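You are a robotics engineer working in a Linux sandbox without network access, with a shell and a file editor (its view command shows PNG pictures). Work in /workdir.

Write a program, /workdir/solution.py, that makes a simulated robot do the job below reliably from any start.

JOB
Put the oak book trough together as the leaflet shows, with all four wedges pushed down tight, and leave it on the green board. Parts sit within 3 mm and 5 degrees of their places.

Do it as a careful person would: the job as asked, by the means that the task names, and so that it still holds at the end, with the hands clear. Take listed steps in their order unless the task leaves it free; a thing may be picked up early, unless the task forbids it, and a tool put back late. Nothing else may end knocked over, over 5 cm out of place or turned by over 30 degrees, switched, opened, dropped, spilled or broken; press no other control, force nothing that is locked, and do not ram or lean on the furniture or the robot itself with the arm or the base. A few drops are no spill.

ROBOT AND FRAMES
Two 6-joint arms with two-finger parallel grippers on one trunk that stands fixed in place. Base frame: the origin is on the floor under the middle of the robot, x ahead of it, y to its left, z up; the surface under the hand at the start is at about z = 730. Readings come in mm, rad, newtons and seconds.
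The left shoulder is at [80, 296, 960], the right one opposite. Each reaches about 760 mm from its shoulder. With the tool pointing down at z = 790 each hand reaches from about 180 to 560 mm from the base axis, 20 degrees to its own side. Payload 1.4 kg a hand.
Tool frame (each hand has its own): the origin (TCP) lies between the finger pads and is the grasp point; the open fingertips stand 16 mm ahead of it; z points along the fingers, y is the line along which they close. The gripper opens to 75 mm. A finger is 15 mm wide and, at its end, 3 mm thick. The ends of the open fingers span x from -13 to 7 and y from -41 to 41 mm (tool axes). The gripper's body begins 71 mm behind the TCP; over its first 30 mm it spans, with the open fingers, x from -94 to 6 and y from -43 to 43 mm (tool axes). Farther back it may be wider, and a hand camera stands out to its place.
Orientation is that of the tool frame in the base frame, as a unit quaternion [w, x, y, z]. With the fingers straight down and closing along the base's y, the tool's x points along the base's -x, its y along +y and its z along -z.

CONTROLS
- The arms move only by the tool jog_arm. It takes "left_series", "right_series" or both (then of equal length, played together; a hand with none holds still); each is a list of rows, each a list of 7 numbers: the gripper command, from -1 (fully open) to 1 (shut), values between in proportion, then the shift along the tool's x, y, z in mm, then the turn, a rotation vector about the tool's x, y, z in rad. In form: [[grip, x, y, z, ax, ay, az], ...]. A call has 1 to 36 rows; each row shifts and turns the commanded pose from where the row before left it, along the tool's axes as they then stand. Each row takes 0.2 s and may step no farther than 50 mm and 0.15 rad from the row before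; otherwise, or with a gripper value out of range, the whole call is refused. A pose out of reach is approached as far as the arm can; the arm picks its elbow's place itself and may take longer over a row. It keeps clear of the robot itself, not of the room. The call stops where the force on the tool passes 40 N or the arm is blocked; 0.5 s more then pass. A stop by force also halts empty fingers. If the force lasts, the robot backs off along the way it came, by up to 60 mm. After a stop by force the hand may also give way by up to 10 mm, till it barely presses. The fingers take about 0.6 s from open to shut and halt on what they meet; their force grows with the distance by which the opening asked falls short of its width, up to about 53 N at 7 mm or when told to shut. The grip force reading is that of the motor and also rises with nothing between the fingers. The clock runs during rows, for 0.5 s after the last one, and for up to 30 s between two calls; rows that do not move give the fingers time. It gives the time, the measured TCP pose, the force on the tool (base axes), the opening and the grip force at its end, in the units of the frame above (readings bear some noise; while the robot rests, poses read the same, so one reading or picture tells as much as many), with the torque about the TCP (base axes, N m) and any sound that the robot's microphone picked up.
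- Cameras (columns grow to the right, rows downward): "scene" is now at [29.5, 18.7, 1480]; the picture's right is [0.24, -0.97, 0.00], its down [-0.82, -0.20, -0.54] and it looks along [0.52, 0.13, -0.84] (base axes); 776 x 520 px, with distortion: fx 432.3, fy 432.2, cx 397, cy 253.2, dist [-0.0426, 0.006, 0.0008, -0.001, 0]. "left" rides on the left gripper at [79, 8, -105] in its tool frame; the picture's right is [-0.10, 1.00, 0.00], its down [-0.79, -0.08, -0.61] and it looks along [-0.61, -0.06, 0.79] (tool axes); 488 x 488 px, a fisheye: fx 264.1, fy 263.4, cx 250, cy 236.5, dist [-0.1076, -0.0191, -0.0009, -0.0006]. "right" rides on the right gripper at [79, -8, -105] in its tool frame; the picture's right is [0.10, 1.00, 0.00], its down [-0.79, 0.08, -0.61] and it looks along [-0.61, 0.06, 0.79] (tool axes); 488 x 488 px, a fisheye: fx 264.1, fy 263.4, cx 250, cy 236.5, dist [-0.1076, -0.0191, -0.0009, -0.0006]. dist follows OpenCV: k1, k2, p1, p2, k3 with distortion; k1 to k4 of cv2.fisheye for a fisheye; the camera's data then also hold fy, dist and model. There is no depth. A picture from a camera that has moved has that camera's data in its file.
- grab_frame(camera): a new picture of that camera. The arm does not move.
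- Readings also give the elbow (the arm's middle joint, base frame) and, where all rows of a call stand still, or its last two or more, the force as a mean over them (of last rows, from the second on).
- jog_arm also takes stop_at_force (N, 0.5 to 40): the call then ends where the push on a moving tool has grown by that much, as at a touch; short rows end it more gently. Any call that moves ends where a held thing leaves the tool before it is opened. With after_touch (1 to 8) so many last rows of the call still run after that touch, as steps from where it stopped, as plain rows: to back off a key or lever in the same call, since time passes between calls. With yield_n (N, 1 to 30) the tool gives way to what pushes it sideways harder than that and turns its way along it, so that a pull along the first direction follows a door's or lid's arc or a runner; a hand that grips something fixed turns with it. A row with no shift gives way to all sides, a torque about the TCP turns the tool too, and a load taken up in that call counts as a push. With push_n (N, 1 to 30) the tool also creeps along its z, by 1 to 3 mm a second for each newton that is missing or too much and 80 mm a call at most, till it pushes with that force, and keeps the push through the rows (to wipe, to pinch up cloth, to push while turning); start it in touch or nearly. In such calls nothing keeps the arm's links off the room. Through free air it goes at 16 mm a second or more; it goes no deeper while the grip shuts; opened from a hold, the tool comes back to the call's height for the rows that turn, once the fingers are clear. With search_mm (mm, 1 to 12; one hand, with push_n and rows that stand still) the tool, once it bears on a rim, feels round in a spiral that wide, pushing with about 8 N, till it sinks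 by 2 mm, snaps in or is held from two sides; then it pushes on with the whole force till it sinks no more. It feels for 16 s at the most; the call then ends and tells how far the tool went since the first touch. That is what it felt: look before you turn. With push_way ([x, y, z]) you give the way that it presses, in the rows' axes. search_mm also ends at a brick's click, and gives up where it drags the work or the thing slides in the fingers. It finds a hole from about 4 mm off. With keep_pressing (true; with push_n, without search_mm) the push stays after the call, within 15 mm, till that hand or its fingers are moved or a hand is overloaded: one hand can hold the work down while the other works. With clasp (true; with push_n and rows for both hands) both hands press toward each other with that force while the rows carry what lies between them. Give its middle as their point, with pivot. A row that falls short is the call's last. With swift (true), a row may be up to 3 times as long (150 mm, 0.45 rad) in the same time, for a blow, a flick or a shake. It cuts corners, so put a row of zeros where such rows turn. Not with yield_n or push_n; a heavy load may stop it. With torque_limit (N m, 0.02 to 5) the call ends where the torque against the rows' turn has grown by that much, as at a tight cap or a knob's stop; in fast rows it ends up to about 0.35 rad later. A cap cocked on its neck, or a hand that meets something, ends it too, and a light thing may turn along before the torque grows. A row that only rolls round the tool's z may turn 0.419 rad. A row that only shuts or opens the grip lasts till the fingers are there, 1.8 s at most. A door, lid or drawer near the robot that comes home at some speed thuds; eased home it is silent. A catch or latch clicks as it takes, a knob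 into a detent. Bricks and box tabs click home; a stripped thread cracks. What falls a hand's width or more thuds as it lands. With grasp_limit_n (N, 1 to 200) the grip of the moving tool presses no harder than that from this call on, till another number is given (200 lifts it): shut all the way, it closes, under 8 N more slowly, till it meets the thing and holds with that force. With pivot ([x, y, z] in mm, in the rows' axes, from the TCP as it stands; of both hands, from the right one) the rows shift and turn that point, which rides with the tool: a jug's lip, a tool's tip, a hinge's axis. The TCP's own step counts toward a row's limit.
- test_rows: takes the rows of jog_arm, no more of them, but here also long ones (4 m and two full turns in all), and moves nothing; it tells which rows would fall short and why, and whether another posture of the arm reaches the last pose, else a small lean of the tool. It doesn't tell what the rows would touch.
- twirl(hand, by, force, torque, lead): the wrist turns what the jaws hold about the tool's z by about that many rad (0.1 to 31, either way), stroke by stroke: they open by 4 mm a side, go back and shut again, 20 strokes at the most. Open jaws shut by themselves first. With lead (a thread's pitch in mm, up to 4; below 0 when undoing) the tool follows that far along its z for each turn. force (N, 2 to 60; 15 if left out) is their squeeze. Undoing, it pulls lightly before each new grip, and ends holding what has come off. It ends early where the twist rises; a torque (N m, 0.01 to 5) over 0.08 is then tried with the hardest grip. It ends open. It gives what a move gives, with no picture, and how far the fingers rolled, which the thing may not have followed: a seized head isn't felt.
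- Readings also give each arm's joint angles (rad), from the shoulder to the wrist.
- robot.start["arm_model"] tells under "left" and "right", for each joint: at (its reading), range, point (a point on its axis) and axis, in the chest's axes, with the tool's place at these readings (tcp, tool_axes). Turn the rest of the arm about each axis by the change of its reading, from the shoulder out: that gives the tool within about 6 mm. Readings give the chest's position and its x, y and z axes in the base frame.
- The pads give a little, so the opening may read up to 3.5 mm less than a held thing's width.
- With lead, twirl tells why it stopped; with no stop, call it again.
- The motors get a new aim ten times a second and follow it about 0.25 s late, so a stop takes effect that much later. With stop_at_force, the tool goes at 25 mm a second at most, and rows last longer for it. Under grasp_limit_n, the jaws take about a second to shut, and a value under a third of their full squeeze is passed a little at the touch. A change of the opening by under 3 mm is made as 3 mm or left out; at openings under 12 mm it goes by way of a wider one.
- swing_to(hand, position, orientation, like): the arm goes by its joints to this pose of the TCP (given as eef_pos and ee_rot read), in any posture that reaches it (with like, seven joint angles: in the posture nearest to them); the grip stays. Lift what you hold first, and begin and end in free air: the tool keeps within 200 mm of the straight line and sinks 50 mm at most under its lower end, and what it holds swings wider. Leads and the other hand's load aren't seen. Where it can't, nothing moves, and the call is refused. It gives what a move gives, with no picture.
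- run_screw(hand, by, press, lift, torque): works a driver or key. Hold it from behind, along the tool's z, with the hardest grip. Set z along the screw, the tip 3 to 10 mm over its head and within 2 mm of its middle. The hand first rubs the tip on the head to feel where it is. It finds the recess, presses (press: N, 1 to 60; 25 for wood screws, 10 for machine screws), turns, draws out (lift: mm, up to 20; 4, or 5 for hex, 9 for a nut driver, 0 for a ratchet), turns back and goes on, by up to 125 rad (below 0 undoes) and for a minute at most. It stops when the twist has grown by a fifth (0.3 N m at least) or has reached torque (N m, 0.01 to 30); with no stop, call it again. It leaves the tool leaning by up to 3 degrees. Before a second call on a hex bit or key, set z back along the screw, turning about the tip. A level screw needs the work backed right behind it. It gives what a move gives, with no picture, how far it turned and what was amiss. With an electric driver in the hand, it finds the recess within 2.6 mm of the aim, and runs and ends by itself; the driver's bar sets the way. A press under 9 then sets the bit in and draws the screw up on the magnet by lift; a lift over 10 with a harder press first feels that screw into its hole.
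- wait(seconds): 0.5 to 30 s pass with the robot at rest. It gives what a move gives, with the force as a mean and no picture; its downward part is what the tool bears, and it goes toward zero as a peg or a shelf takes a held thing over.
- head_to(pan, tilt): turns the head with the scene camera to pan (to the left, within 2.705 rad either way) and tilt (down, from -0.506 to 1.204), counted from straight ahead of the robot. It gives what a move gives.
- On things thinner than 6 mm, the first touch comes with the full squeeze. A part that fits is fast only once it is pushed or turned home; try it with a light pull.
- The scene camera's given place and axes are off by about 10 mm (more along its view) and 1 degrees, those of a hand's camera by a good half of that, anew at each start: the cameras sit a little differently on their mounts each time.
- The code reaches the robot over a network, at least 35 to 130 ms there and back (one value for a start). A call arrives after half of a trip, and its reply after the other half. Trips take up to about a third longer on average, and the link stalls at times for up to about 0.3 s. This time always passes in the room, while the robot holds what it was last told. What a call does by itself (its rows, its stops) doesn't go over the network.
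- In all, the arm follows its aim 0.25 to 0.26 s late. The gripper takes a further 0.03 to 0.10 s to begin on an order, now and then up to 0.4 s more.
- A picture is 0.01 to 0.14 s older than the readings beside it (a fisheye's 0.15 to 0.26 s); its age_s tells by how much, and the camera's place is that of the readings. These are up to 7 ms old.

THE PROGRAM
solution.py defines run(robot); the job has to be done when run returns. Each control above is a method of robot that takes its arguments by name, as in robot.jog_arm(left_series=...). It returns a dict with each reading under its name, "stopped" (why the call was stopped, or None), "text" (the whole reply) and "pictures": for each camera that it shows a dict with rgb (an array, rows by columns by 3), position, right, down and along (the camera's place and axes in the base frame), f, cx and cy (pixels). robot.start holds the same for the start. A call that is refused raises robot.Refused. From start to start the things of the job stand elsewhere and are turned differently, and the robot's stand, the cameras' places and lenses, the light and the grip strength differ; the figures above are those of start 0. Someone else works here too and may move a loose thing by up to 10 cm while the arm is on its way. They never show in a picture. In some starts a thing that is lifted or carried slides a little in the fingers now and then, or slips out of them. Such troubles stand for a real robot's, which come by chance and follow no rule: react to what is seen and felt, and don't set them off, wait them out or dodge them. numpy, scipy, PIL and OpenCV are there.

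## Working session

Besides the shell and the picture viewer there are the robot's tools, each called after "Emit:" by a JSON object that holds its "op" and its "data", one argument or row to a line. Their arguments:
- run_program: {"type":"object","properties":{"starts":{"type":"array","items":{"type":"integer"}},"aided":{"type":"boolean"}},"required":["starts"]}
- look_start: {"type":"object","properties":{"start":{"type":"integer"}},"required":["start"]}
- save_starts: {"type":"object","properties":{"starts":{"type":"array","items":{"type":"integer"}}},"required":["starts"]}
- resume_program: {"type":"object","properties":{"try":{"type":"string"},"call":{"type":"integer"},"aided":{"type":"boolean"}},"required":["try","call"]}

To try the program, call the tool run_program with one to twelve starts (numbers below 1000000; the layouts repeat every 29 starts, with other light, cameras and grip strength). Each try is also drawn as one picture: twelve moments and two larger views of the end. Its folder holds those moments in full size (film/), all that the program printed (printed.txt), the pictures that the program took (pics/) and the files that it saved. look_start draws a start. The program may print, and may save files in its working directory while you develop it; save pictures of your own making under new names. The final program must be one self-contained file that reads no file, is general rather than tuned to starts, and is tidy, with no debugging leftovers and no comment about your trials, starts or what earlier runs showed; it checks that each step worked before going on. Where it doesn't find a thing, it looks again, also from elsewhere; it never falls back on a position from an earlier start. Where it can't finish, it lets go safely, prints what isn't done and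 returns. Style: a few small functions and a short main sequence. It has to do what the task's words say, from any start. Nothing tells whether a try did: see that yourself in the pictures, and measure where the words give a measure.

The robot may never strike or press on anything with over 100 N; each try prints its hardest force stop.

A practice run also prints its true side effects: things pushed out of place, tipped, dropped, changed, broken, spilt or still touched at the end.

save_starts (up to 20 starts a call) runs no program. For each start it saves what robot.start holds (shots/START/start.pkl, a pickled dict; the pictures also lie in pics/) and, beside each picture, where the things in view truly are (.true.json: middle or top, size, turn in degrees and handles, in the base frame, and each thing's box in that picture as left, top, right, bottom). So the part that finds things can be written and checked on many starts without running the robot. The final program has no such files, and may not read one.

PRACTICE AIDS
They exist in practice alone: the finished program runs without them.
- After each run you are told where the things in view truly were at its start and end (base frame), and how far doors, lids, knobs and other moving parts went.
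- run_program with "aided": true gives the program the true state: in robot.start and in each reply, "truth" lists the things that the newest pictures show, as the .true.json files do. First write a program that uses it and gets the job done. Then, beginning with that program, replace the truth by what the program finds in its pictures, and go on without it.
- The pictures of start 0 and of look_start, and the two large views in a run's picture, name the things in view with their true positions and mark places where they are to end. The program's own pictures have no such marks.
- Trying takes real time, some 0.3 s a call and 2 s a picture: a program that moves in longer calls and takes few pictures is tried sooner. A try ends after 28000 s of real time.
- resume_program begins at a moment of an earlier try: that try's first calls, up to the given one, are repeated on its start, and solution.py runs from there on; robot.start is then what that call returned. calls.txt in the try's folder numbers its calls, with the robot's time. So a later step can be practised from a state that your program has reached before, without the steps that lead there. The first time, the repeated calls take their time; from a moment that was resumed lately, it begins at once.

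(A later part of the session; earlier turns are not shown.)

```bash
cd /workdir/src; wc -l *; cat a_geom.py b_kit.py c_see.py
```

```text
  134 a_geom.py
   73 b_kit.py
  221 c_see.py
   39 d_kin.py
  234 e_hand.py
  153 f_bench.py
  131 f_find.py
  174 g_move.py
  291 h_grip.py
  190 i_join.py
  169 j_wedge.py
   89 z_main.py
 1898 total
import collections
import contextlib
import functools
import itertools

import cv2
import numpy as np
from scipy.spatial import ConvexHull
from scipy.spatial.distance import cdist
from scipy.spatial.transform import Rotation

# ---------------------------------------------------------------- poses (4 x 4, mm)

X, Y, Z = np.eye(3)
norm = np.linalg.norm


def pose(at=(0, 0, 0), turn=(0, 0, 0)):
    """A pose from a position and a rotation vector (rad) or matrix."""
    T = np.eye(4)
    T[:3, :3] = turn if np.ndim(turn) == 2 else Rotation.from_rotvec(turn).as_matrix()
    T[:3, 3] = at
    return T


def shift(x=0.0, y=0.0, z=0.0):
    return pose((x, y, z))


def spin(axis, degrees):
    return pose(turn=axis * np.radians(degrees))


def inv(T):
    return pose(-T[:3, :3].T @ T[:3, 3], T[:3, :3].T)


def apply(T, points):
    return np.asarray(points, float) @ T[:3, :3].T + T[:3, 3]


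def rotvec(T):
    return Rotation.from_matrix(T[:3, :3]).as_rotvec()


def gap(A, B):
    """Shift and turn (base axes) that take pose A to pose B."""
    return np.r_[B[:3, 3] - A[:3, 3], rotvec(B @ inv(A))]


def moved(T, step):
    """Pose T shifted and turned about its own origin (base axes)."""
    return pose(T[:3, 3] + step[:3], pose(turn=step[3:])[:3, :3] @ T[:3, :3])


def lever(arm):
    """Turns a small motion about one point into the same motion about a point `arm` from it."""
    return np.block([[np.eye(3), np.cross(np.eye(3), arm).T], [np.zeros((3, 3)), np.eye(3)]])


def between(A, B, step):
    """Poses along the straight way from A to B, about `step` mm apart."""
    change = gap(A, B)
    count = int(max(norm(change[:3]), 300 * norm(change[3:])) / step) + 1
    return [moved(A, change * k / count) for k in range(1, count + 1)]


def heading(T):
    return np.degrees(np.arctan2(T[1, 0] - T[0, 1], T[0, 0] + T[1, 1]))


# ---------------------------------------------------------------- shapes


def box(xs, ys, zs):
    return np.array(list(itertools.product(xs, ys, zs)), float)


def planes(corners):
    return np.unique(ConvexHull(corners).equations.round(6), axis=0)


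def span(faces, origin, rays):
    """Where the rays enter and leave a convex body, in ray lengths."""
    slope = rays @ faces[:, :3].T
    slope[np.abs(slope) < 1e-9] = 1e-9
    t = -(faces[:, :3] @ origin + faces[:, 3]) / slope
    return np.where(slope < 0, t, 0).max(1).clip(0), np.where(slope > 0, t, 1e9).min(1)


class Shape:
    """Convex solids less convex holes, with points sampled along their sharp edges."""

    def __init__(self, solids, holes=(), colour="oak", pitch=1.5):
        self.solids, self.holes = [planes(c) for c in solids], [planes(c) for c in holes]
        self.pieces, self.corners, self.colour, self.pitch = solids, np.vstack(solids), colour, pitch
        edges = [self.edges(c, 1) for c in solids] + [self.edges(c, -1) for c in holes]
        self.points, self.along, self.side_a, self.side_b = (np.vstack(e) for e in zip(*edges))

    def contains(self, points, margin=0.0):
        def within(bodies, grow):
            return sum(((points @ f[:, :3].T + f[:, 3] < grow).all(-1) for f in bodies), np.zeros(points.shape[:-1], bool))
        return within(self.solids, margin) & ~within(self.holes, -margin)

    def distance(self, points):
        return np.min([(points @ f[:, :3].T + f[:, 3]).max(1) for f in self.solids], axis=0)

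    def edges(self, corners, sign):
        """Point, direction and both face normals along the outer edges that this piece makes."""
        faces, rows = planes(corners), []
        on = np.abs(corners @ faces[:, :3].T + faces[:, 3]) < 1e-3
        for i, j in itertools.combinations(range(len(corners)), 2):
            shared = faces[on[i] & on[j], :3] * sign
            if len(shared) == 2:
                length = norm(corners[j] - corners[i])
                along, n = (corners[j] - corners[i]) / length, int(length / self.pitch)
                for k in range(n):
                    p = corners[i] + along * length * (k + 0.5) / n
                    rows += [(p, along, shared[0] * s, shared[1] * t) for s, t in ([(1, 1)] if sign > 0 else [(1, -1), (-1, 1)])]
        p, along, a, b = (np.array(c) for c in zip(*rows))
        probes = [self.contains(p + 0.05 * (a * s + b * t)) for s, t in ((-1, -1), (1, -0.9), (-0.9, 1), (1, 1))]
        keep = probes[0] & ~probes[1] & ~probes[2] & ~probes[3]
        return p[keep], along[keep], a[keep], b[keep]

    def first_hit(self, origin, rays):
        """How far along each ray (in ray lengths) the shape begins."""
        first = np.full(len(rays), np.inf)
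        holes = [span(f, origin, rays) for f in self.holes]
        for faces in self.solids:
            near, far = span(faces, origin, rays)
            for enter, leave in holes:
                near = np.where((enter <= near + 1e-4) & (leave > near) & (leave > enter), leave + 1e-4, near)
            first = np.where(near < far, np.minimum(first, near), first)
        return first


# ---------------------------------------------------------------- the kit
# Part axes, as in the finished trough: x to the back, y to the left, z up.

TABLE_Z, BOARD_Z = 730.0, 740.0
SHOULDER, TIP = 110.0, 164.0
ENTRY = TIP - SHOULDER
END_HALF = 9.0
SLOT_Y, SLOT_HALF = (126.2, 142.7), 4.2
MORTISE = {"shelf": (-21.0, 39.2), "rail": (45.2, 105.7)}
TENON = {"shelf": (16.0, 9.0), "rail": (9.0, 12.0)}
BODY = {"shelf": (29.0, 9.0), "rail": (9.0, 22.0)}
WEDGE_LENGTH = 64.0
TIGHT = {"shelf": 44.0, "rail": 47.0}  # how far down its slot a wedge's tip is when the wedge bears
POCKETS = (-60, -20, 20, 60)
WEIGHT = {"shelf": 2.0, "rail": 1.5, "end": 1.8, "block": 1.1, "wedge": 0.05}


def bar_shape(kind):
    (w, h), (a, b) = BODY[kind], TENON[kind]
    tenons = np.vstack([box((-a, a), (1.5 - TIP, TIP - 1.5), (-b, b)), box((1.5 - a, a - 1.5), (-TIP, TIP), (1.5 - b, b - 1.5))])
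    slots = [box((-SLOT_HALF, SLOT_HALF), np.multiply(SLOT_Y, s), (-b, b)) for s in (1, -1)]
    return Shape([box((-w, w), (-SHOULDER, SHOULDER), (-h, h)), tenons], slots)


def end_shape():
    faces = (-END_HALF, END_HALF)
    outline = [(x, y, z) for x, z in ((-70, 0), (70, 0), (70, 125), (60, 135), (0, 135), (-70, 70)) for y in faces]
    holes = [np.vstack([box((-40, 40), faces, [0]), box((-40, 25), faces, [11.3])])]
    for kind, (x, z) in MORTISE.items():
        a, b = np.add(TENON[kind], 0.6)
        holes.append(box((x - a, x + a), faces, (z - b, z + b)))
    return Shape([np.array(outline, float)], holes)


SHAPES = {
    "board": Shape([box((-165, 165), (-380, 380), (-1, 0))], colour="green", pitch=4),
    "shelf": bar_shape("shelf"),
    "rail": bar_shape("rail"),
    "end": end_shape(),
    "block": Shape([box((-85, 85), (-22, 22), (0, 30))], colour="pale"),
    "wedge": Shape([np.vstack([box((-x, x), (-y, y), [z]) for x, y, z in
                               ((3, 4.1, 0), (3.8, 4.85, 0.8), (3.8, 8.35, 63.2), (3, 7.6, WEDGE_LENGTH))])], colour="dark", pitch=1),
}


def seat_of(kind):
    """Where a bar or the right end sits, in the axes of the left end."""
    if kind == "end":
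        return shift(y=-2 * (SHOULDER + END_HALF))
    return shift(MORTISE[kind][0], -SHOULDER - END_HALF, MORTISE[kind][1])


def slot_of(kind, side, depth=None, short=0.0):
    """A wedge whose tip is so far down its slot, in the axes of a bar that is so far short of home.

    At first its head leans away from the end; lower down its tip keeps away from the mortise's rim."""
    depth = TIGHT[kind] if depth is None else depth
    middle, lean = (np.interp(depth, (8, 22, 45), values) for values in ((135.5, 136.6, 135.35), (7, 2, 3.2)))
    return shift(0, side * (middle + short / 2), TENON[kind][1]) @ spin(X, -lean * side) @ shift(z=-depth)


def finger_shape(sign):
    levels = [box((back, 7), (0, sign * thick), [z]) for z, back, thick in
              ((15, -6, 1.3), (-5, -22.5, 4.8), (-14, -28, 6.5), (-37, -43, 16), (-51.5, -57, 22), (-64, -57, 22))]
    return Shape([np.vstack(pair) for pair in zip(levels, levels[1:])], colour="grey")


FINGERS = {sign: finger_shape(sign) for sign in (1, -1)}
PALM = Shape([box((-94, 6), (-43, 43), (-101, -65))], pitch=10)
FINGER_POINTS = np.vstack([box(np.linspace(back, 7, int(-back / 12) + 2), (0, thick), [z]) for z, back, thick in
                           ((16, -7, 3), (6, -15, 4), (-5, -24, 5), (-15, -33, 7), (-26, -44, 12), (-38, -58, 17), (-52, -98, 22))])


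# ---------------------------------------------------------------- seeing

COARSE, FINE = (36, 24), (16, 10, 6, 4, 2.5, 2)


class Thing:
    """Something with a pose: a part, a hand or a camera. It moves with its parent."""

    def __init__(self, name, T, shape=None, parent=None):
        self.name, self.T, self.shape = name, T, shape
        self.parent, self.children = None, []
        self.found, self.in_view, self.handled = 0.0, 0, False
        self.attach(parent, 0, 0)

    def attach(self, parent, mm, degrees, frame=None):
        """From now on it rides on the parent, and may stray by so much along and about the frame's axes, else the base's."""
        if self.parent:
            self.parent.children.remove(self)
        if parent:
            parent.children.append(self)
        self.parent, self.slack = parent, np.r_[np.ones(3) * mm, np.ones(3) * np.radians(degrees)]
        self.pivot = None if frame is None else inv(self.T) @ frame

    def rest(self):
        if self.handled:
            self.attach(None, (3, 3, 0.4), (0.4, 0.4, 1.5))
        else:
            self.attach(None, (1.5, 1.5, 0), (0, 0, 1))

    def freedom(self, scale=1.0):
        frame = pose(self.at) if self.pivot is None else self.T @ self.pivot
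        return lever(self.at - frame[:3, 3]) @ np.kron(np.eye(2), frame[:3, :3]) * self.slack * scale

    def place(self, T):
        motion = T @ inv(self.T)
        for child in self.children:
            child.place(motion @ child.T)
        self.T = pose(T[:3, 3], rotvec(T))

    def lineage(self):
        return [self] + (self.parent.lineage() if self.parent else [])

    def family(self):
        return [self] + [t for child in self.children for t in child.family()]

    @property
    def at(self):
        return self.T[:3, 3]


def camera_pose(picture):
    T = pose(picture["position"], np.column_stack([picture[k] for k in ("right", "down", "along")]))
    return pose(T[:3, 3], rotvec(T))


def cast(rgb):
    return (rgb + 6) / (rgb[1] + 6)


class View:
    """A picture with its camera."""

    def __init__(self, picture, camera):
        self.lens, self.camera = picture, camera
        self.fisheye = picture["model"] == "fisheye"
        self.rgb = cv2.GaussianBlur(picture["rgb"].astype(np.float32), (0, 0), 0.6)
        if self.fisheye:  # the colour cast shows on the gripper's grey body, or else on the room as a whole
            self.rgb *= np.float32(cast(np.median(self.rgb[400:470, 215:285].reshape(-1, 3), axis=0)) ** -0.8)
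        else:
            self.rgb *= np.float32((1.03, 1, 0.93) / cast(self.rgb.mean((0, 1))))

    def project(self, points):
        """Pixels of base-frame points, and whether they fall inside the picture."""
        x, y, z = np.moveaxis(apply(inv(self.camera.T), points), -1, 0)
        k, lens = self.lens["dist"], self.lens
        r = np.hypot(x, y) + 1e-9
        angle = np.arctan2(r, z)
        if self.fisheye:
            scale = angle * np.polyval([k[3], k[2], k[1], k[0], 1], angle ** 2) / r
            u, v = x * scale, y * scale
        else:
            x, y = x / np.maximum(z, 1), y / np.maximum(z, 1)
            r2 = x * x + y * y
            scale = np.polyval([k[4], k[1], k[0], 1], r2)
            u = x * scale + 2 * k[2] * x * y + k[3] * (r2 + 2 * x * x)
            v = y * scale + 2 * k[3] * x * y + k[2] * (r2 + 2 * y * y)
        u, v = lens["cx"] + lens["f"] * u, lens["cy"] + lens["fy"] * v
        rows, columns = self.rgb.shape[:2]
        inside = (angle < 1.03) & (u > 4) & (v > 4) & (u < columns - 5) & (v < rows - 5)
        return np.stack([u, v], -1), inside

    def sample(self, pixels):
        flat = pixels.reshape(len(pixels), -1, 2).astype(np.float32)
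        return cv2.remap(self.rgb, flat, None, cv2.INTER_CUBIC, borderMode=cv2.BORDER_REPLICATE).reshape(pixels.shape[:-1] + (3,)).clip(0)


def likeness(rgb, colour):
    """0 to 1: how well pixels go with a material."""
    red, green, blue = np.moveaxis(np.log(rgb + 6), -1, 0)

    def above(value, level, width):
        return 0.5 + 0.5 * np.tanh((value - level) / width)
    if colour == "green":
        return above(green - red, 0.07, 0.07) * above(2 * green - red - blue, 0.12, 0.06)
    if colour == "oak":
        depth = np.clip((5.75 - green) / 0.75, 0.4, 1)  # bright light washes the colour out
        return above((red - green) / depth, 0.0, 0.07) * above((red - blue) / depth, 0.25, 0.15)
    if colour == "pale":
        return above(red - green, -0.04, 0.05) * above(red, 4.2, 0.3)
    if colour in ("dark", "drab"):
        return above(red - green, 0.1 if colour == "dark" else -0.08, 0.1) * above(-green, -4.5, 0.3)
    return above(-np.abs(red - blue), -0.3, 0.1) * above(-np.abs(red - green), -0.17, 0.06) * above(-green, -4.7, 0.3)


def visible_edges(view, thing, blockers):
    """Indices of the thing's edge points that the camera sees, and which of them lie on its outline."""
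    shape, eye = thing.shape, apply(inv(thing.T), view.camera.at)
    to_eye = eye - shape.points
    distance = norm(to_eye, axis=1)
    a, b = ((side * to_eye).sum(1) / distance for side in (shape.side_a, shape.side_b))
    glare = [0.18 * (side @ thing.T[2, :3] > 0.8) for side in (shape.side_a, shape.side_b)]  # a top seen at a glancing angle shines
    sure = 2.5 / distance  # of a face seen edge-on, either the near or the far edge may make the outline
    outline = (np.maximum(a - glare[0], b - glare[1]) > sure) & (np.minimum(a, b) < -sure)
    crease = (np.minimum(a, b) > 0.2) & ((shape.side_a * shape.side_b).sum(1) < 0.5)
    points = apply(thing.T, shape.points)
    length = shape.pitch * view.lens["f"] / distance * norm(np.cross(shape.along, to_eye), axis=1) / distance
    spaced = np.diff(np.floor(np.cumsum(length) / 3), prepend=-1) > 0
    index = np.flatnonzero((outline | crease) & spaced & view.project(points)[1])
    for T, blocker in blockers:
        local = inv(T)
        origin = apply(local, view.camera.at)
        index = index[blocker.first_hit(origin, apply(local, points[index]) - origin) > 1 - 0.6 / distance[index]]
    return index, outline[index]


def match_edges(view, thing, index, outline, reach):
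    """For each edge point: where it is, its miss in pixels, the miss's change per mm, and a weight."""
    shape, R = thing.shape, thing.T[:3, :3]
    points = apply(thing.T, shape.points[index])
    pixels = view.project(points)[0]
    rate = np.stack([view.project(points + 0.1 * axis)[0] - pixels for axis in (X, Y, Z)], -1) / 0.1
    along = np.einsum("nij,nj->ni", rate, shape.along[index] @ R.T)
    along /= norm(along, axis=1, keepdims=True) + 1e-9
    out = along[:, ::-1] * [1, -1]
    bulge = np.einsum("nij,nj->ni", rate, (shape.side_a[index] + shape.side_b[index]) @ R.T)
    out *= np.where((out * bulge).sum(1) < 0, -1, 1)[:, None]
    steps = np.arange(-reach - 2, reach + 2.1, 0.5)
    line = pixels[:, None] + steps[:, None] * out[:, None]
    profile = sum(view.sample(line + s * along[:, None]) for s in (-1.2, 0, 1.2)) / 3
    slope = norm(profile[:, 5:-3] - profile[:, 3:-5], axis=2)
    like = likeness(profile, shape.colour)
    inner, outer = like[:, :-8], like[:, 8:]
    fits = np.where(outline[:, None], inner * (1 - 0.8 * outer), 0.3 * np.minimum(inner, outer))
    contrast = slope / (norm(profile[:, 4:-4], axis=2) + 30)
    peak = np.zeros(slope.shape, bool)
    peak[:, 1:-1] = (slope[:, 1:-1] >= slope[:, :-2]) & (slope[:, 1:-1] > slope[:, 2:])
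    quality = peak * fits * np.clip((contrast - 0.02) / 0.08, 0, 1)
    best = (quality * np.sqrt(contrast) * np.exp(-0.5 * (steps[4:-4] / (0.7 * reach)) ** 2)).argmax(1).clip(1, slope.shape[1] - 2)
    n = np.arange(len(best))
    left, mid, right = slope[n, best - 1], slope[n, best], slope[n, best + 1]
    miss = steps[4:-4][best] + 0.25 * (left - right) / np.minimum(left - 2 * mid + right, -1e-6)
    rate = np.einsum("ni,nij->nj", out, rate)
    near = np.hypot(1, 0.25 * norm(rate, axis=1))  # close to the lens, the shape's own errors show
    return points, miss.clip(-reach, reach) / near, rate / near[:, None], quality[n, best]


def edge_misses(views, things, freedom, blockers, reach):
    """The edge points' misses, how the free motions change them, their weights, and a count of hits for each thing."""
    solid = [(t.T, t.shape) for t in [*things, *blockers]]
    rows, misses, weights, tally = [np.zeros((0, 6 * len(freedom)))], [[]], [[]], {t: np.zeros(2) for t in things}
    for view, thing in itertools.product(views, things):
        index, outline = visible_edges(view, thing, solid)
        if len(index):
            points, miss, rate, weight = match_edges(view, thing, index, outline, reach)
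            if view.fisheye == views[0].fisheye:
                tally[thing] += ((weight > 0.05) & (np.abs(miss) < 1.3) & outline).sum(), outline.sum()
            signs = {f: (f in thing.lineage()) - (f in view.camera.lineage()) for f in freedom}
            rows.append(np.hstack([s * np.hstack([rate, np.cross(points - f.at, rate)]) @ freedom[f] for f, s in signs.items()]))
            misses.append(miss)
            weights.append(weight)
    return np.vstack(rows), np.concatenate(misses), np.concatenate(weights), tally


def fit(views, things, freedom, blockers=(), reaches=FINE):
    """Moves the things in `freedom` till the edges agree with the pictures.

    Notes on each thing how much of its outline is in view and what share of that was found; gives the share over all."""
    free = list(freedom)
    total = np.zeros(6 * len(free))
    for reach in reaches:
        for _ in range(4):
            J, miss, weight, tally = edge_misses(views, things, freedom, blockers, reach)
            step = np.zeros(len(total))
            for scale in reach * np.array([0.8, 0.5, 0.35, 0.25]):
                w = weight / (1 + ((miss - J @ step) / scale) ** 2) ** 2 / (reach / 2) ** 2
                step = np.linalg.solve(J.T @ (J * w[:, None]) + np.eye(len(step)), J.T @ (w * miss) - total)
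            total += step
            for f, change in zip(free, step.reshape(-1, 6)):
                f.place(moved(f.T, freedom[f] @ change))
            if np.abs(J @ step).max(initial=0) < reach / 4:
                break
    for thing, (found, seen) in tally.items():
        thing.found, thing.in_view = found / max(seen, 1), seen
    found, seen = sum(tally.values())
    return found / max(seen, 1)


def best_fit(views, things, thing, seeds, scale, blockers, passes=(COARSE, FINE), enough=0.85):
    """Fits one thing from several first guesses and keeps the best."""
    results = []
    for seed in seeds:
        thing.place(seed)
        shares = [fit(views, things, {thing: thing.freedom(scale)}, blockers, reaches) for reaches in passes]
        results.append((shares[-1] * min(1, sum(t.in_view for t in things) / 10), thing.T))
        if results[-1][0] > enough:
            break
    share, T = max(results, key=lambda r: r[0])
    thing.place(T)
    return share
```

```bash
cd /workdir/src; cat d_kin.py e_hand.py f_bench.py
```

```text
# ---------------------------------------------------------------- the arms' geometry

SIDES = {"left": 1, "right": -1}
JOINTS = [0, 1, 3, 4, 5, 6]
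LOW, HIGH = np.array([-2.58, -1.53, 0.035, -1.53, 0.035, -2.05]), np.array([3.01, 2.05, 3.05, 1.53, 3.1, 2.05])
UPPER_ARM, FOREARM, CRANK, WRIST = 264.0, np.hypot(60, 245), np.arctan2(60, 245), 74.0
WRIST_TO_TCP = np.array([44.0, 0.0, 166.3])


def tool(yaw=0.0, pitch=0.0):
    """Fingers down and closing along y; then swung forward by pitch and round by yaw (degrees)."""
    return spin(Z, yaw) @ spin(Y, 180 - pitch)


def links(side, q):
    """Poses of the elbow, the forearm's end, the wrist and the tool."""
    s = SIDES[side]
    elbow = pose((60, 300 * s, 960), -s * q[0] * Z) @ pose((20, 0, 0), q[1] * Y) @ shift(z=UPPER_ARM)
    forearm = elbow @ pose(turn=(q[2] - CRANK) * Y) @ shift(z=FOREARM)
    wrist = forearm @ pose(turn=(q[3] + CRANK) * Y) @ pose((0, 0, WRIST), s * (np.pi / 2 - q[4]) * X)
    return elbow, forearm, wrist, wrist @ pose(turn=-s * q[5] * Z) @ pose(WRIST_TO_TCP)


def joints_for(side, T):
    """Joint angles for a tool pose, and how far they stay from the arm's limits (below 0: out of reach)."""
    s = SIDES[side]
    x, y, z = apply(T, -WRIST_TO_TCP) - (60, 300 * s, 960)
    azimuth = np.arctan2(y, x)
    R = pose(turn=-azimuth * Z)[:3, :3] @ T[:3, :3]
    pitch = np.arctan2(R[0, 2], R[2, 2]) % (2 * np.pi)
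    ahead, up = np.hypot(x, y) - 20 - WRIST * np.sin(pitch), z - WRIST * np.cos(pitch)
    stretch = (ahead ** 2 + up ** 2 - UPPER_ARM ** 2 - FOREARM ** 2) / (2 * UPPER_ARM * FOREARM)
    bend = np.arccos(np.clip(stretch, -1, 1))
    shoulder = np.arctan2(ahead, up) - np.arctan2(FOREARM * np.sin(bend), UPPER_ARM + FOREARM * np.cos(bend))
    q = np.array([-s * azimuth, shoulder, bend + CRANK, pitch - shoulder - bend - CRANK,
                  np.arccos(-s * R[1, 2]), -s * np.arctan2(R[1, 0], R[1, 1])])
    return q, min((q - LOW).min(), (HIGH - q).min(), 0.98 - stretch)


# ---------------------------------------------------------------- the hands

FRICTION = np.array([7, 23, 18, 10, 14, 9]) * 1e-3
FIRST_LEAD = 1.15 * np.array([FRICTION, FRICTION])
JITTER = np.array([1.2, 3, 3.5, 1.7, 1.3, 1.5]) * 1e-3
STIFFNESS = np.array([80, 80, 80, 10, 10, 10]) * 1e3
SUBSETS = [np.flatnonzero(s) for s in itertools.product((0, 1), repeat=6)][1:]


class Trouble(Exception):
    """A step did not go as it should; `part` is one that has to be found again."""

    def __init__(self, message, part=None):
        super().__init__(message)
        self.part = part


def read_pose(reply, side):
    w, x, y, z = reply[side + "_ee_rot"]
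    return pose(reply[side + "_eef_pos"], Rotation.from_quat([x, y, z, w]).as_matrix())


class Hand(Thing):
    """An arm with its gripper and camera. Its pose is the true one, as far as the pictures have shown it."""

    def __init__(self, robot, side):
        super().__init__(side + " hand", read_pose(robot.start, side))
        self.robot, self.side, self.sign = robot, side, SIDES[side]
        self.attach(None, 6, 2)
        self.other, self.seen_at = None, self.at
        self.camera = Thing(side, camera_pose(robot.start["pictures"][side]))
        self.camera.attach(self, 4.5, 0.5)
        self.fingers = {s: Thing("finger", self.T, FINGERS[s], self) for s in (1, -1)}
        self.palm = Thing("palm", self.T, PALM, self)
        self.aim, self.grip, self.burden, self.unbent = self.T, -1.0, None, None
        self.load, self.hold, self.width, self.standing, self.firm = None, None, 0.0, False, False
        self.lead = FIRST_LEAD.copy()
        self.bias, self.base, self.offsets = np.zeros(12), np.eye(4), np.zeros(6)
        self.doubt = np.diag(np.r_[[0.04] * 6, [12] * 3, [0.03] * 3]) ** 2
        self.update(robot.start)

    def update(self, reply):
        self.reply, self.opening = reply, reply[self.side + "_opening"]
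        self.q = joints_for(self.side, read_pose(reply, self.side))[0]
        self.place(self.pose_at(self.q))
        for s, finger in self.fingers.items():
            finger.place(self.T @ shift(y=s * self.opening / 2))

    def pose_at(self, q):
        return self.base @ links(self.side, q + self.offsets)[-1]

    def joints(self, T):
        q, stretch = joints_for(self.side, inv(self.base) @ T)
        q = q - self.offsets
        return q, min(stretch, joints_for(self.side, links(self.side, q)[-1])[1])

    def jacobian(self, point, q):
        T = self.pose_at(q)
        return lever(point - T[:3, 3]) @ np.column_stack([gap(T, self.pose_at(q + 1e-4 * e)) / 1e-4 for e in np.eye(6)])

    def expect(self):
        """Before a picture: the farther the hand has gone since the last one, the less of what that showed still holds."""
        far, self.seen_at = min(norm(self.at - self.seen_at) / 100, 1), self.at
        if not self.burden:
            self.offsets = self.offsets + (0.1 + 0.3 * far) * (self.bias[:6] - self.offsets)
        self.place(self.pose_at(self.q))
        self.attach(None, 3 + 3 * far, 1 + far)

    def learn(self, unloaded):
        """Takes in a measured pose: the arm's joint offsets and the lie of its base follow from it."""
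        foot = shift(60, 300 * self.sign, 900)
        if unloaded:
            miss = gap(self.base @ links(self.side, self.q + self.bias[:6])[-1], self.T)
            H = np.hstack([self.jacobian(self.at, self.q), lever(self.at - foot[:3, 3])])
            gain = self.doubt @ H.T @ np.linalg.inv(H @ self.doubt @ H.T + np.diag([4.0] * 3 + [0.016] * 3) ** 2)
            self.bias += gain @ miss
            self.doubt -= gain @ H @ self.doubt
            self.base = moved(foot, self.bias[6:]) @ inv(foot)
        self.offsets = joints_for(self.side, inv(self.base) @ self.T)[0] - self.q

    def rows(self, aims):
        """The rows that take the arm's aim through these joint angles."""
        rows = []
        for q in aims:
            for T in between(self.aim, links(self.side, q)[-1], 42):
                step, self.aim = inv(self.aim) @ T, T
                rows.append([self.grip, *step[:3, 3].tolist(), *rotvec(step).tolist()])
        return rows

    def relax(self):
        """Makes the arm's aim the pose where it stands."""
        self.aim = read_pose(self.reply, self.side)
        with contextlib.suppress(self.robot.Refused):
            self.update(self.robot.swing_to(hand=self.side, position=self.reply[self.side + "_eef_pos"], orientation=self.reply[self.side + "_ee_rot"]))

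    def bend(self, q, forces):
        """How far the aim has to lie from joint angles q to put forces (base axes) on points that ride with the tool."""
        T = self.pose_at(q)
        J = self.jacobian(T[:3, 3], q)
        return sum(force @ (lever(apply(T @ inv(self.T), point) - T[:3, 3]) @ J)[:3] for point, force in forces) / STIFFNESS

    def droop(self, q):
        """The bend that bears the load and puts the burden on it. A load that stands on the board is only kept upright."""
        if not self.load:
            return np.zeros(6)
        forces = [(apply(p.T, p.shape.corners.mean(0)), WEIGHT[p.name] * Z) for p in self.load.family()]
        if self.standing:
            forces.append((self.load.at, -Z - sum(force for _, force in forces)))
        if self.burden:
            forces.append((apply(self.T, self.burden[0]), self.burden[1]))
        return self.bend(q, forces)

    def sag(self, q):
        return (self.lead[0] - self.lead[1]) * 0.35 + self.droop(q)

    def aims(self, path):
        """Aims that take the arm through these joint angles, each joint led by its friction, and let it rest at the last."""
        steps = np.diff([self.q] + list(path), axis=0)
        aims = [q + self.sag(q) + 0.8 * FRICTION * np.tanh(step / 0.002) for q, step in zip(path, steps)]
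        return aims + [aims[-1], path[-1] + self.sag(path[-1])]

    def follow(self, path):
        play({self: self.aims(path)})

    def glide(self, T, step=12):
        glide({self: T}, step)

    def nudge(self, T, point, weights):
        """One short pulse toward a nearby pose, on the joints that do it most surely. Gives whether it moved any."""
        J = weights @ self.jacobian(point, self.q)
        miss = weights @ lever(point - self.at) @ gap(self.T, T)
        doubt = 0.1 * np.sum(J ** 2, axis=0)
        options = [(miss @ miss, np.zeros(6))]
        for some in SUBSETS:
            step, part = np.zeros(6), J[:, some]
            step[some] = np.linalg.solve(part.T @ part + np.diag(doubt[some]), part.T @ miss)
            options.append((np.sum((J @ step - miss) ** 2) + doubt @ step ** 2 + np.sum((part * JITTER[some]) ** 2), step))
        step = min(options, key=lambda o: o[0])[1] * 1.1
        if not step.any():
            return False
        way, before = np.sign(step), self.q
        used = ((way < 0).astype(int), np.arange(6))
        pulse = self.droop(before) + way * self.lead[used] + step + step.clip(-0.008, 0.008)
        play({self: [before + np.where(way == 0, self.sag(before), pulse), before + step + self.sag(before)]})
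        went = self.q - before
        short = 0.7 * (np.abs(step) - went * way)
        self.lead[used] += np.abs(way) * np.where(went * way < 0.001, np.maximum(short, 0.002), short).clip(-0.008, 0.008)
        crept = (way == 0) * (went - went.clip(-0.003, 0.003))
        self.lead = (self.lead + np.outer((-1, 1), crept.clip(-0.008, 0.008))).clip(0.3 * FRICTION, 2.5 * FRICTION)
        return True

    def settle(self, T, within, point=None, axes=np.eye(3), tries=8):
        """Nudges till a point that rides with the tool is where pose T has it, within so many mm along the axes and degrees about them."""
        tip = apply(inv(self.T), self.at if point is None else point)
        weights = np.kron(np.diag([1, np.degrees(1)]), axes.T) / np.reshape(within, (-1, 1))
        for _ in range(tries):
            point = apply(self.T, tip)
            if norm(weights @ lever(point - self.at) @ gap(self.T, T)) < 1 or not self.nudge(T, point, weights):
                break

    def set_opening(self, mm):
        self.grip = float(np.clip(1 - mm / 37.5, -1, 1))
        send({self: [[self.grip, 0, 0, 0, 0, 0, 0]] * 3})

    def balls(self, T, opening):
        """Centres and radii of balls that stand for the gripper, camera, wrist and forearm at a tool pose."""
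        elbow, forearm, wrist, _ = (self.base @ P for P in links(self.side, joints_for(self.side, inv(self.base) @ T)[0]))
        camera = apply(inv(self.T) @ self.camera.T, -20 * Z)
        fingers = FINGER_POINTS + [0, opening / 2, 0]
        half = max(43, opening / 2 + 22) - 12
        palm = box(np.linspace(-85, -5, 5), np.linspace(-half, half, 5), (-76, -90))
        groups = [(apply(T, np.vstack([fingers, fingers * [1, -1, 1]])), 0), (apply(T, palm), 13),
                  (apply(T, box([-44], [0], (-115, -140))), 32), (apply(T, [camera]), 19),
                  (apply(T, np.linspace(camera, (-15, 0, -121), 6)), 6), ([wrist[:3, 3]], 44),
                  (np.linspace(forearm[:3, 3], elbow[:3, 3], 6), 42)]
        return np.vstack([g for g, _ in groups]), np.concatenate([np.full(len(g), r) for g, r in groups])


def send(series):
    """Sends each hand its rows. Both hands are read afterwards, since one may have pushed the other."""
    hand = next(iter(series))
    reply = hand.robot.jog_arm(**{h.side + "_series": rows for h, rows in series.items()})
    hand.update(reply)
    hand.other.update(reply)
    return reply


def play(aims):
    """Takes the aims of one hand or both through joint angles, one every 0.2 s."""
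    series = {hand: hand.rows(path) for hand, path in aims.items()}
    count, first = max(map(len, series.values())), next(iter(aims))
    for k in range(0, count, 36):
        reply = send({hand: (rows + [[hand.grip, 0, 0, 0, 0, 0, 0]] * (count - len(rows)))[k:k + 36] for hand, rows in series.items()})
        if reply["stopped"] or "out of reach" in reply["text"]:
            for hand in (first, first.other):  # a stop resets the aims of both arms
                hand.relax()
            raise Trouble(f"the arm was stopped: {reply['stopped'] or 'out of reach'}")


def glide(goals, step):
    """Takes one hand or both straight to their goals, so many mm a row."""
    play({hand: hand.aims([hand.joints(P)[0] for P in between(hand.T, T, step)]) for hand, T in goals.items()})


def brace(hands, point, force):
    """From their next move on, the first hand puts a force (base axes) on a point and the second holds against it."""
    for hand, sign in zip(hands, (1, -1)):
        hand.unbent = hand.unbent if hand.burden else hand.offsets
        hand.burden = apply(inv(hand.T), point), sign * force


def let_up(hands):
    """The hands that are braced stop pressing together, and stay where they are."""
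    goals = {hand: hand.T for hand in hands if hand.burden}
    for hand in goals:
        hand.burden, hand.offsets = None, hand.unbent
    if goals:
        glide(goals, 12)


def push(hands, point, force, sway=0.0):
    """The first hand bears on a point with a force for a moment, by bending its soft joints, and the second holds against it.

    With sway, a side force circles round the force's line and grows to so many newtons."""
    def aim(hand, force):
        bend = hand.bend(hand.q, [(point, force)])
        return hand.q + hand.sag(hand.q) + bend + FRICTION * np.tanh(bend / FRICTION)
    way = force / norm(force)
    side = np.cross(way, X) / norm(np.cross(way, X))
    circles = [force + sway * (k + 6) / 23 * apply(spin(way, 60 * k), side) for k in range(18 * bool(sway))]
    for forces in ([force * k / 4 for k in range(1, 5)] + circles + [force] * 2, [force * 0.6, force * 0.3, 0 * force, 0 * force]):
        play({hand: [aim(hand, sign * f) for f in forces] for hand, sign in zip(hands, (1, -1))})


# ---------------------------------------------------------------- the bench: what is where

NOWHERE = shift(z=-1e4)
# The point that a joined part turns about.
PIVOTS = {"shelf": (0, 119, 0), "rail": (0, 119, 0), "end": (-21, 0, 39), "wedge": (0, 0, 36)}
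# For each kind of joint: how far it may stray between two looks, and its lower and upper limits (mm, degrees).
PLAY = {"loose": ((0.2, 1, 0.2, 1, 0.3, 1), (-0.3, -48, -0.3, -4, -2, -4), (0.3, 0, 0.3, 4, 2, 4)),
        "wedged": ((0.2, 0.4, 0.2, 1, 0.3, 0.7), (-0.3, -2, -0.3, -4, -2, -3), (0.3, 0, 0.3, 4, 2, 3)),
        "framed": ((0.2, 0.4, 0.2, 0.1, 0.3, 0.1), (-0.4, -2.5, -0.4, -0.2, -1, -0.2), (0.4, 2.5, 0.4, 0.2, 1, 0.2)),
        "pocket": ((0.1,) * 6, (-0.2,) * 6, (0.2,) * 6),
        "slot": ((0.2, 0.3, 0.4, 0.7, 0.4, 0.5), (-0.4, -1, -2.5, -4, -2, -3), (0.4, 1.5, 40, 4, 2, 3))}


def misfit(part, target, point=(0, 0, 0)):
    """How far a point of the part is from where the target pose has it, and its turn in degrees, in the target's axes."""
    off = inv(target) @ part.T
    return np.r_[apply(off, point) - point, np.degrees(rotvec(off))]


def sunk(bar, end, side):
    """How far the bar's tenon on that side (1: left) reaches into or through the end."""
    return END_HALF + side * apply(inv(end.T) @ bar.T, (0, side * TIP, 0))[1]


def share_found(things):
    """What share of these things' outlines the last pictures showed, and how much of them was in view."""
    in_view = sum(t.in_view for t in things)
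    return sum(t.found * t.in_view for t in things) / max(in_view, 1), in_view


class Bench:
    """The robot's hands and cameras, the board and the parts."""

    def __init__(self, robot):
        self.robot = robot
        self.left, self.right = self.hands = Hand(robot, "left"), Hand(robot, "right")
        self.left.other, self.right.other = self.right, self.left
        self.head = Thing("head", camera_pose(robot.start["pictures"]["scene"]))
        self.head.attach(None, 0.5, 0.05)
        self.head.camera = Thing("scene", self.head.T, parent=self.head)
        self.board = Thing("board", shift(z=BOARD_Z), SHAPES["board"])
        self.parts = [Thing(name, NOWHERE, SHAPES[name]) for name in ("shelf", "rail", "end", "end", "block")]
        self.shelf, self.rail, *self.ends, self.block = self.parts
        self.bars = self.shelf, self.rail
        self.wedges = [Thing("wedge", shift(x, 0, 5), SHAPES["wedge"]) for x in POCKETS]
        self.parts += self.wedges
        self.joints = {wedge: (self.block, wedge.T) for wedge in self.wedges}
        self.tight, self.lost, self.views, self.block_home = [], [], [], None
        self.relink()

    def seats(self, part):
        """Where a part can be joined: each host with the part's pose in its axes."""
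        if part in self.wedges:
            return [(self.block, shift(x, 0, 5)) for x in POCKETS] + [(bar, slot_of(bar.name, s)) for bar in self.bars for s in (1, -1)]
        if part is self.ends[1]:
            return [(self.shelf, inv(seat_of("shelf")) @ seat_of("end"))]
        return [(self.ends[0], seat_of(part.name))] if part in self.bars else []

    def wedge_in(self, bar, side):
        return next((w for w in self.wedges if self.host(w) is bar and self.joints[w][1][1, 3] * side > 0), None)

    def host(self, part):
        return self.joints.get(part, [None])[0]

    def height(self, wedge):
        """How far a wedge stands above its seat."""
        host, seat = self.joints[wedge]
        return misfit(wedge, host.T @ seat)[2]

    def joint(self, part):
        """A joined part's host, its seat there and its play. Between two standing ends the rail keeps parallel to the shelf."""
        host, seat = self.joints[part]
        if part in self.wedges:
            return host, seat, PLAY["pocket" if host is self.block else "slot"]
        if part is self.rail and self.ends[1] in self.joints and self.right.load is not self.ends[1]:
            return self.shelf, inv(seat_of("shelf")) @ seat, PLAY["framed"]
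        return host, seat, PLAY["wedged" if self.wedge_in(part, 1) in self.tight else "loose"]

    def view(self, camera):
        return View(self.robot.grab_frame(camera=camera.name)["pictures"][camera.name], camera)

    def blockers(self):
        return [t for hand in self.hands for t in (hand.palm, *hand.fingers.values())]

    def relink(self):
        """Hangs each part on what bears it: a hand, a part that it is joined to, or the board."""
        loads = {hand.load: hand for hand in self.hands if hand.load}
        joints = {part: self.joint(part) for part in self.joints}
        for part in self.parts:
            part.attach(None, 0, 0)
        hung = list(loads)
        for root in list(loads) + self.parts:
            if root in loads:
                give = 0.1 if loads[root].firm else 1.5
                root.attach(loads[root], (give, 0.4, give), (0.5, give, 0.5), loads[root].T)
            elif root in hung:
                continue
            else:
                root.rest()
                hung.append(root)
            chain = [] if root in self.wedges else [root]
            for near in chain:
                for part, (host, seat, (stray, *limits)) in joints.items():
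                    far = {part: host, host: part}.get(near)
                    if far and far not in hung:
                        point = PIVOTS[part.name]
                        frame = host.T @ seat @ pose(point)
                        off = misfit(part, host.T @ seat, point).clip(*limits)
                        motion = frame @ pose(off[:3], np.radians(off[3:])) @ inv(part.T @ pose(point))
                        far.place((motion if far is part else inv(motion)) @ far.T)
                        far.attach(near, stray[:3], stray[3:], frame)
                        hung.append(far)
                        chain.append(far)

    def look(self, *eyes):
        """Takes pictures with these hands or the head, and brings their poses and those of the parts in line with them."""
        views = self.views = [self.view(eye.camera) for eye in eyes]
        hands = [hand for hand in self.hands if hand in eyes or hand.load]
        for hand in hands:
            hand.expect()
        self.relink()
        free = sorted({*eyes, *hands, *self.parts}, key=lambda t: (len(t.lineage()), t.name))

        def restore(state):
            for thing, (T, thing.found, thing.in_view) in state.items():
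                thing.place(T)

        def explain(scale, reaches):
            share = fit(views, [self.board] + self.parts, {t: t.freedom(scale) for t in free}, self.blockers(), reaches)
            return share, {t: (t.T, t.found, t.in_view) for t in free}
        before = {t: (t.T, t.found, t.in_view) for t in free}
        share, best = explain(1, FINE)
        if share < 0.85:
            restore(before)
            other_share, other = explain(2.5, COARSE + FINE)
            share, best = (other_share, other) if other_share > share + 0.03 else (share, best)
        restore(best)
        for root, drop in itertools.product([p for p in self.parts if p.parent not in self.parts], (0, 18, 36)):
            found, in_view = share_found(root.family())
            may_slide = root.parent and root not in self.wedges
            if found < 0.7 and in_view > 30 and (may_slide or not (drop or root.parent and root.parent.firm)):  # it may have been pushed, or have slid in the fingers
                root.place(shift(z=-drop) @ root.T)
                others = [p for p in self.parts if p not in root.family()]
                fit(views, root.family(), {root: root.freedom(8)}, others + self.blockers(), COARSE + FINE)
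                other_share, other = explain(1, FINE[2:])
                if other_share > share and (np.array(share_found(root.family())) > (found + 0.15, 0.7 * in_view)).all():
                    share, best = other_share, other
                restore(best)
        for hand in hands:
            hand.learn(share > 0.8 and not hand.load)
        return share
```

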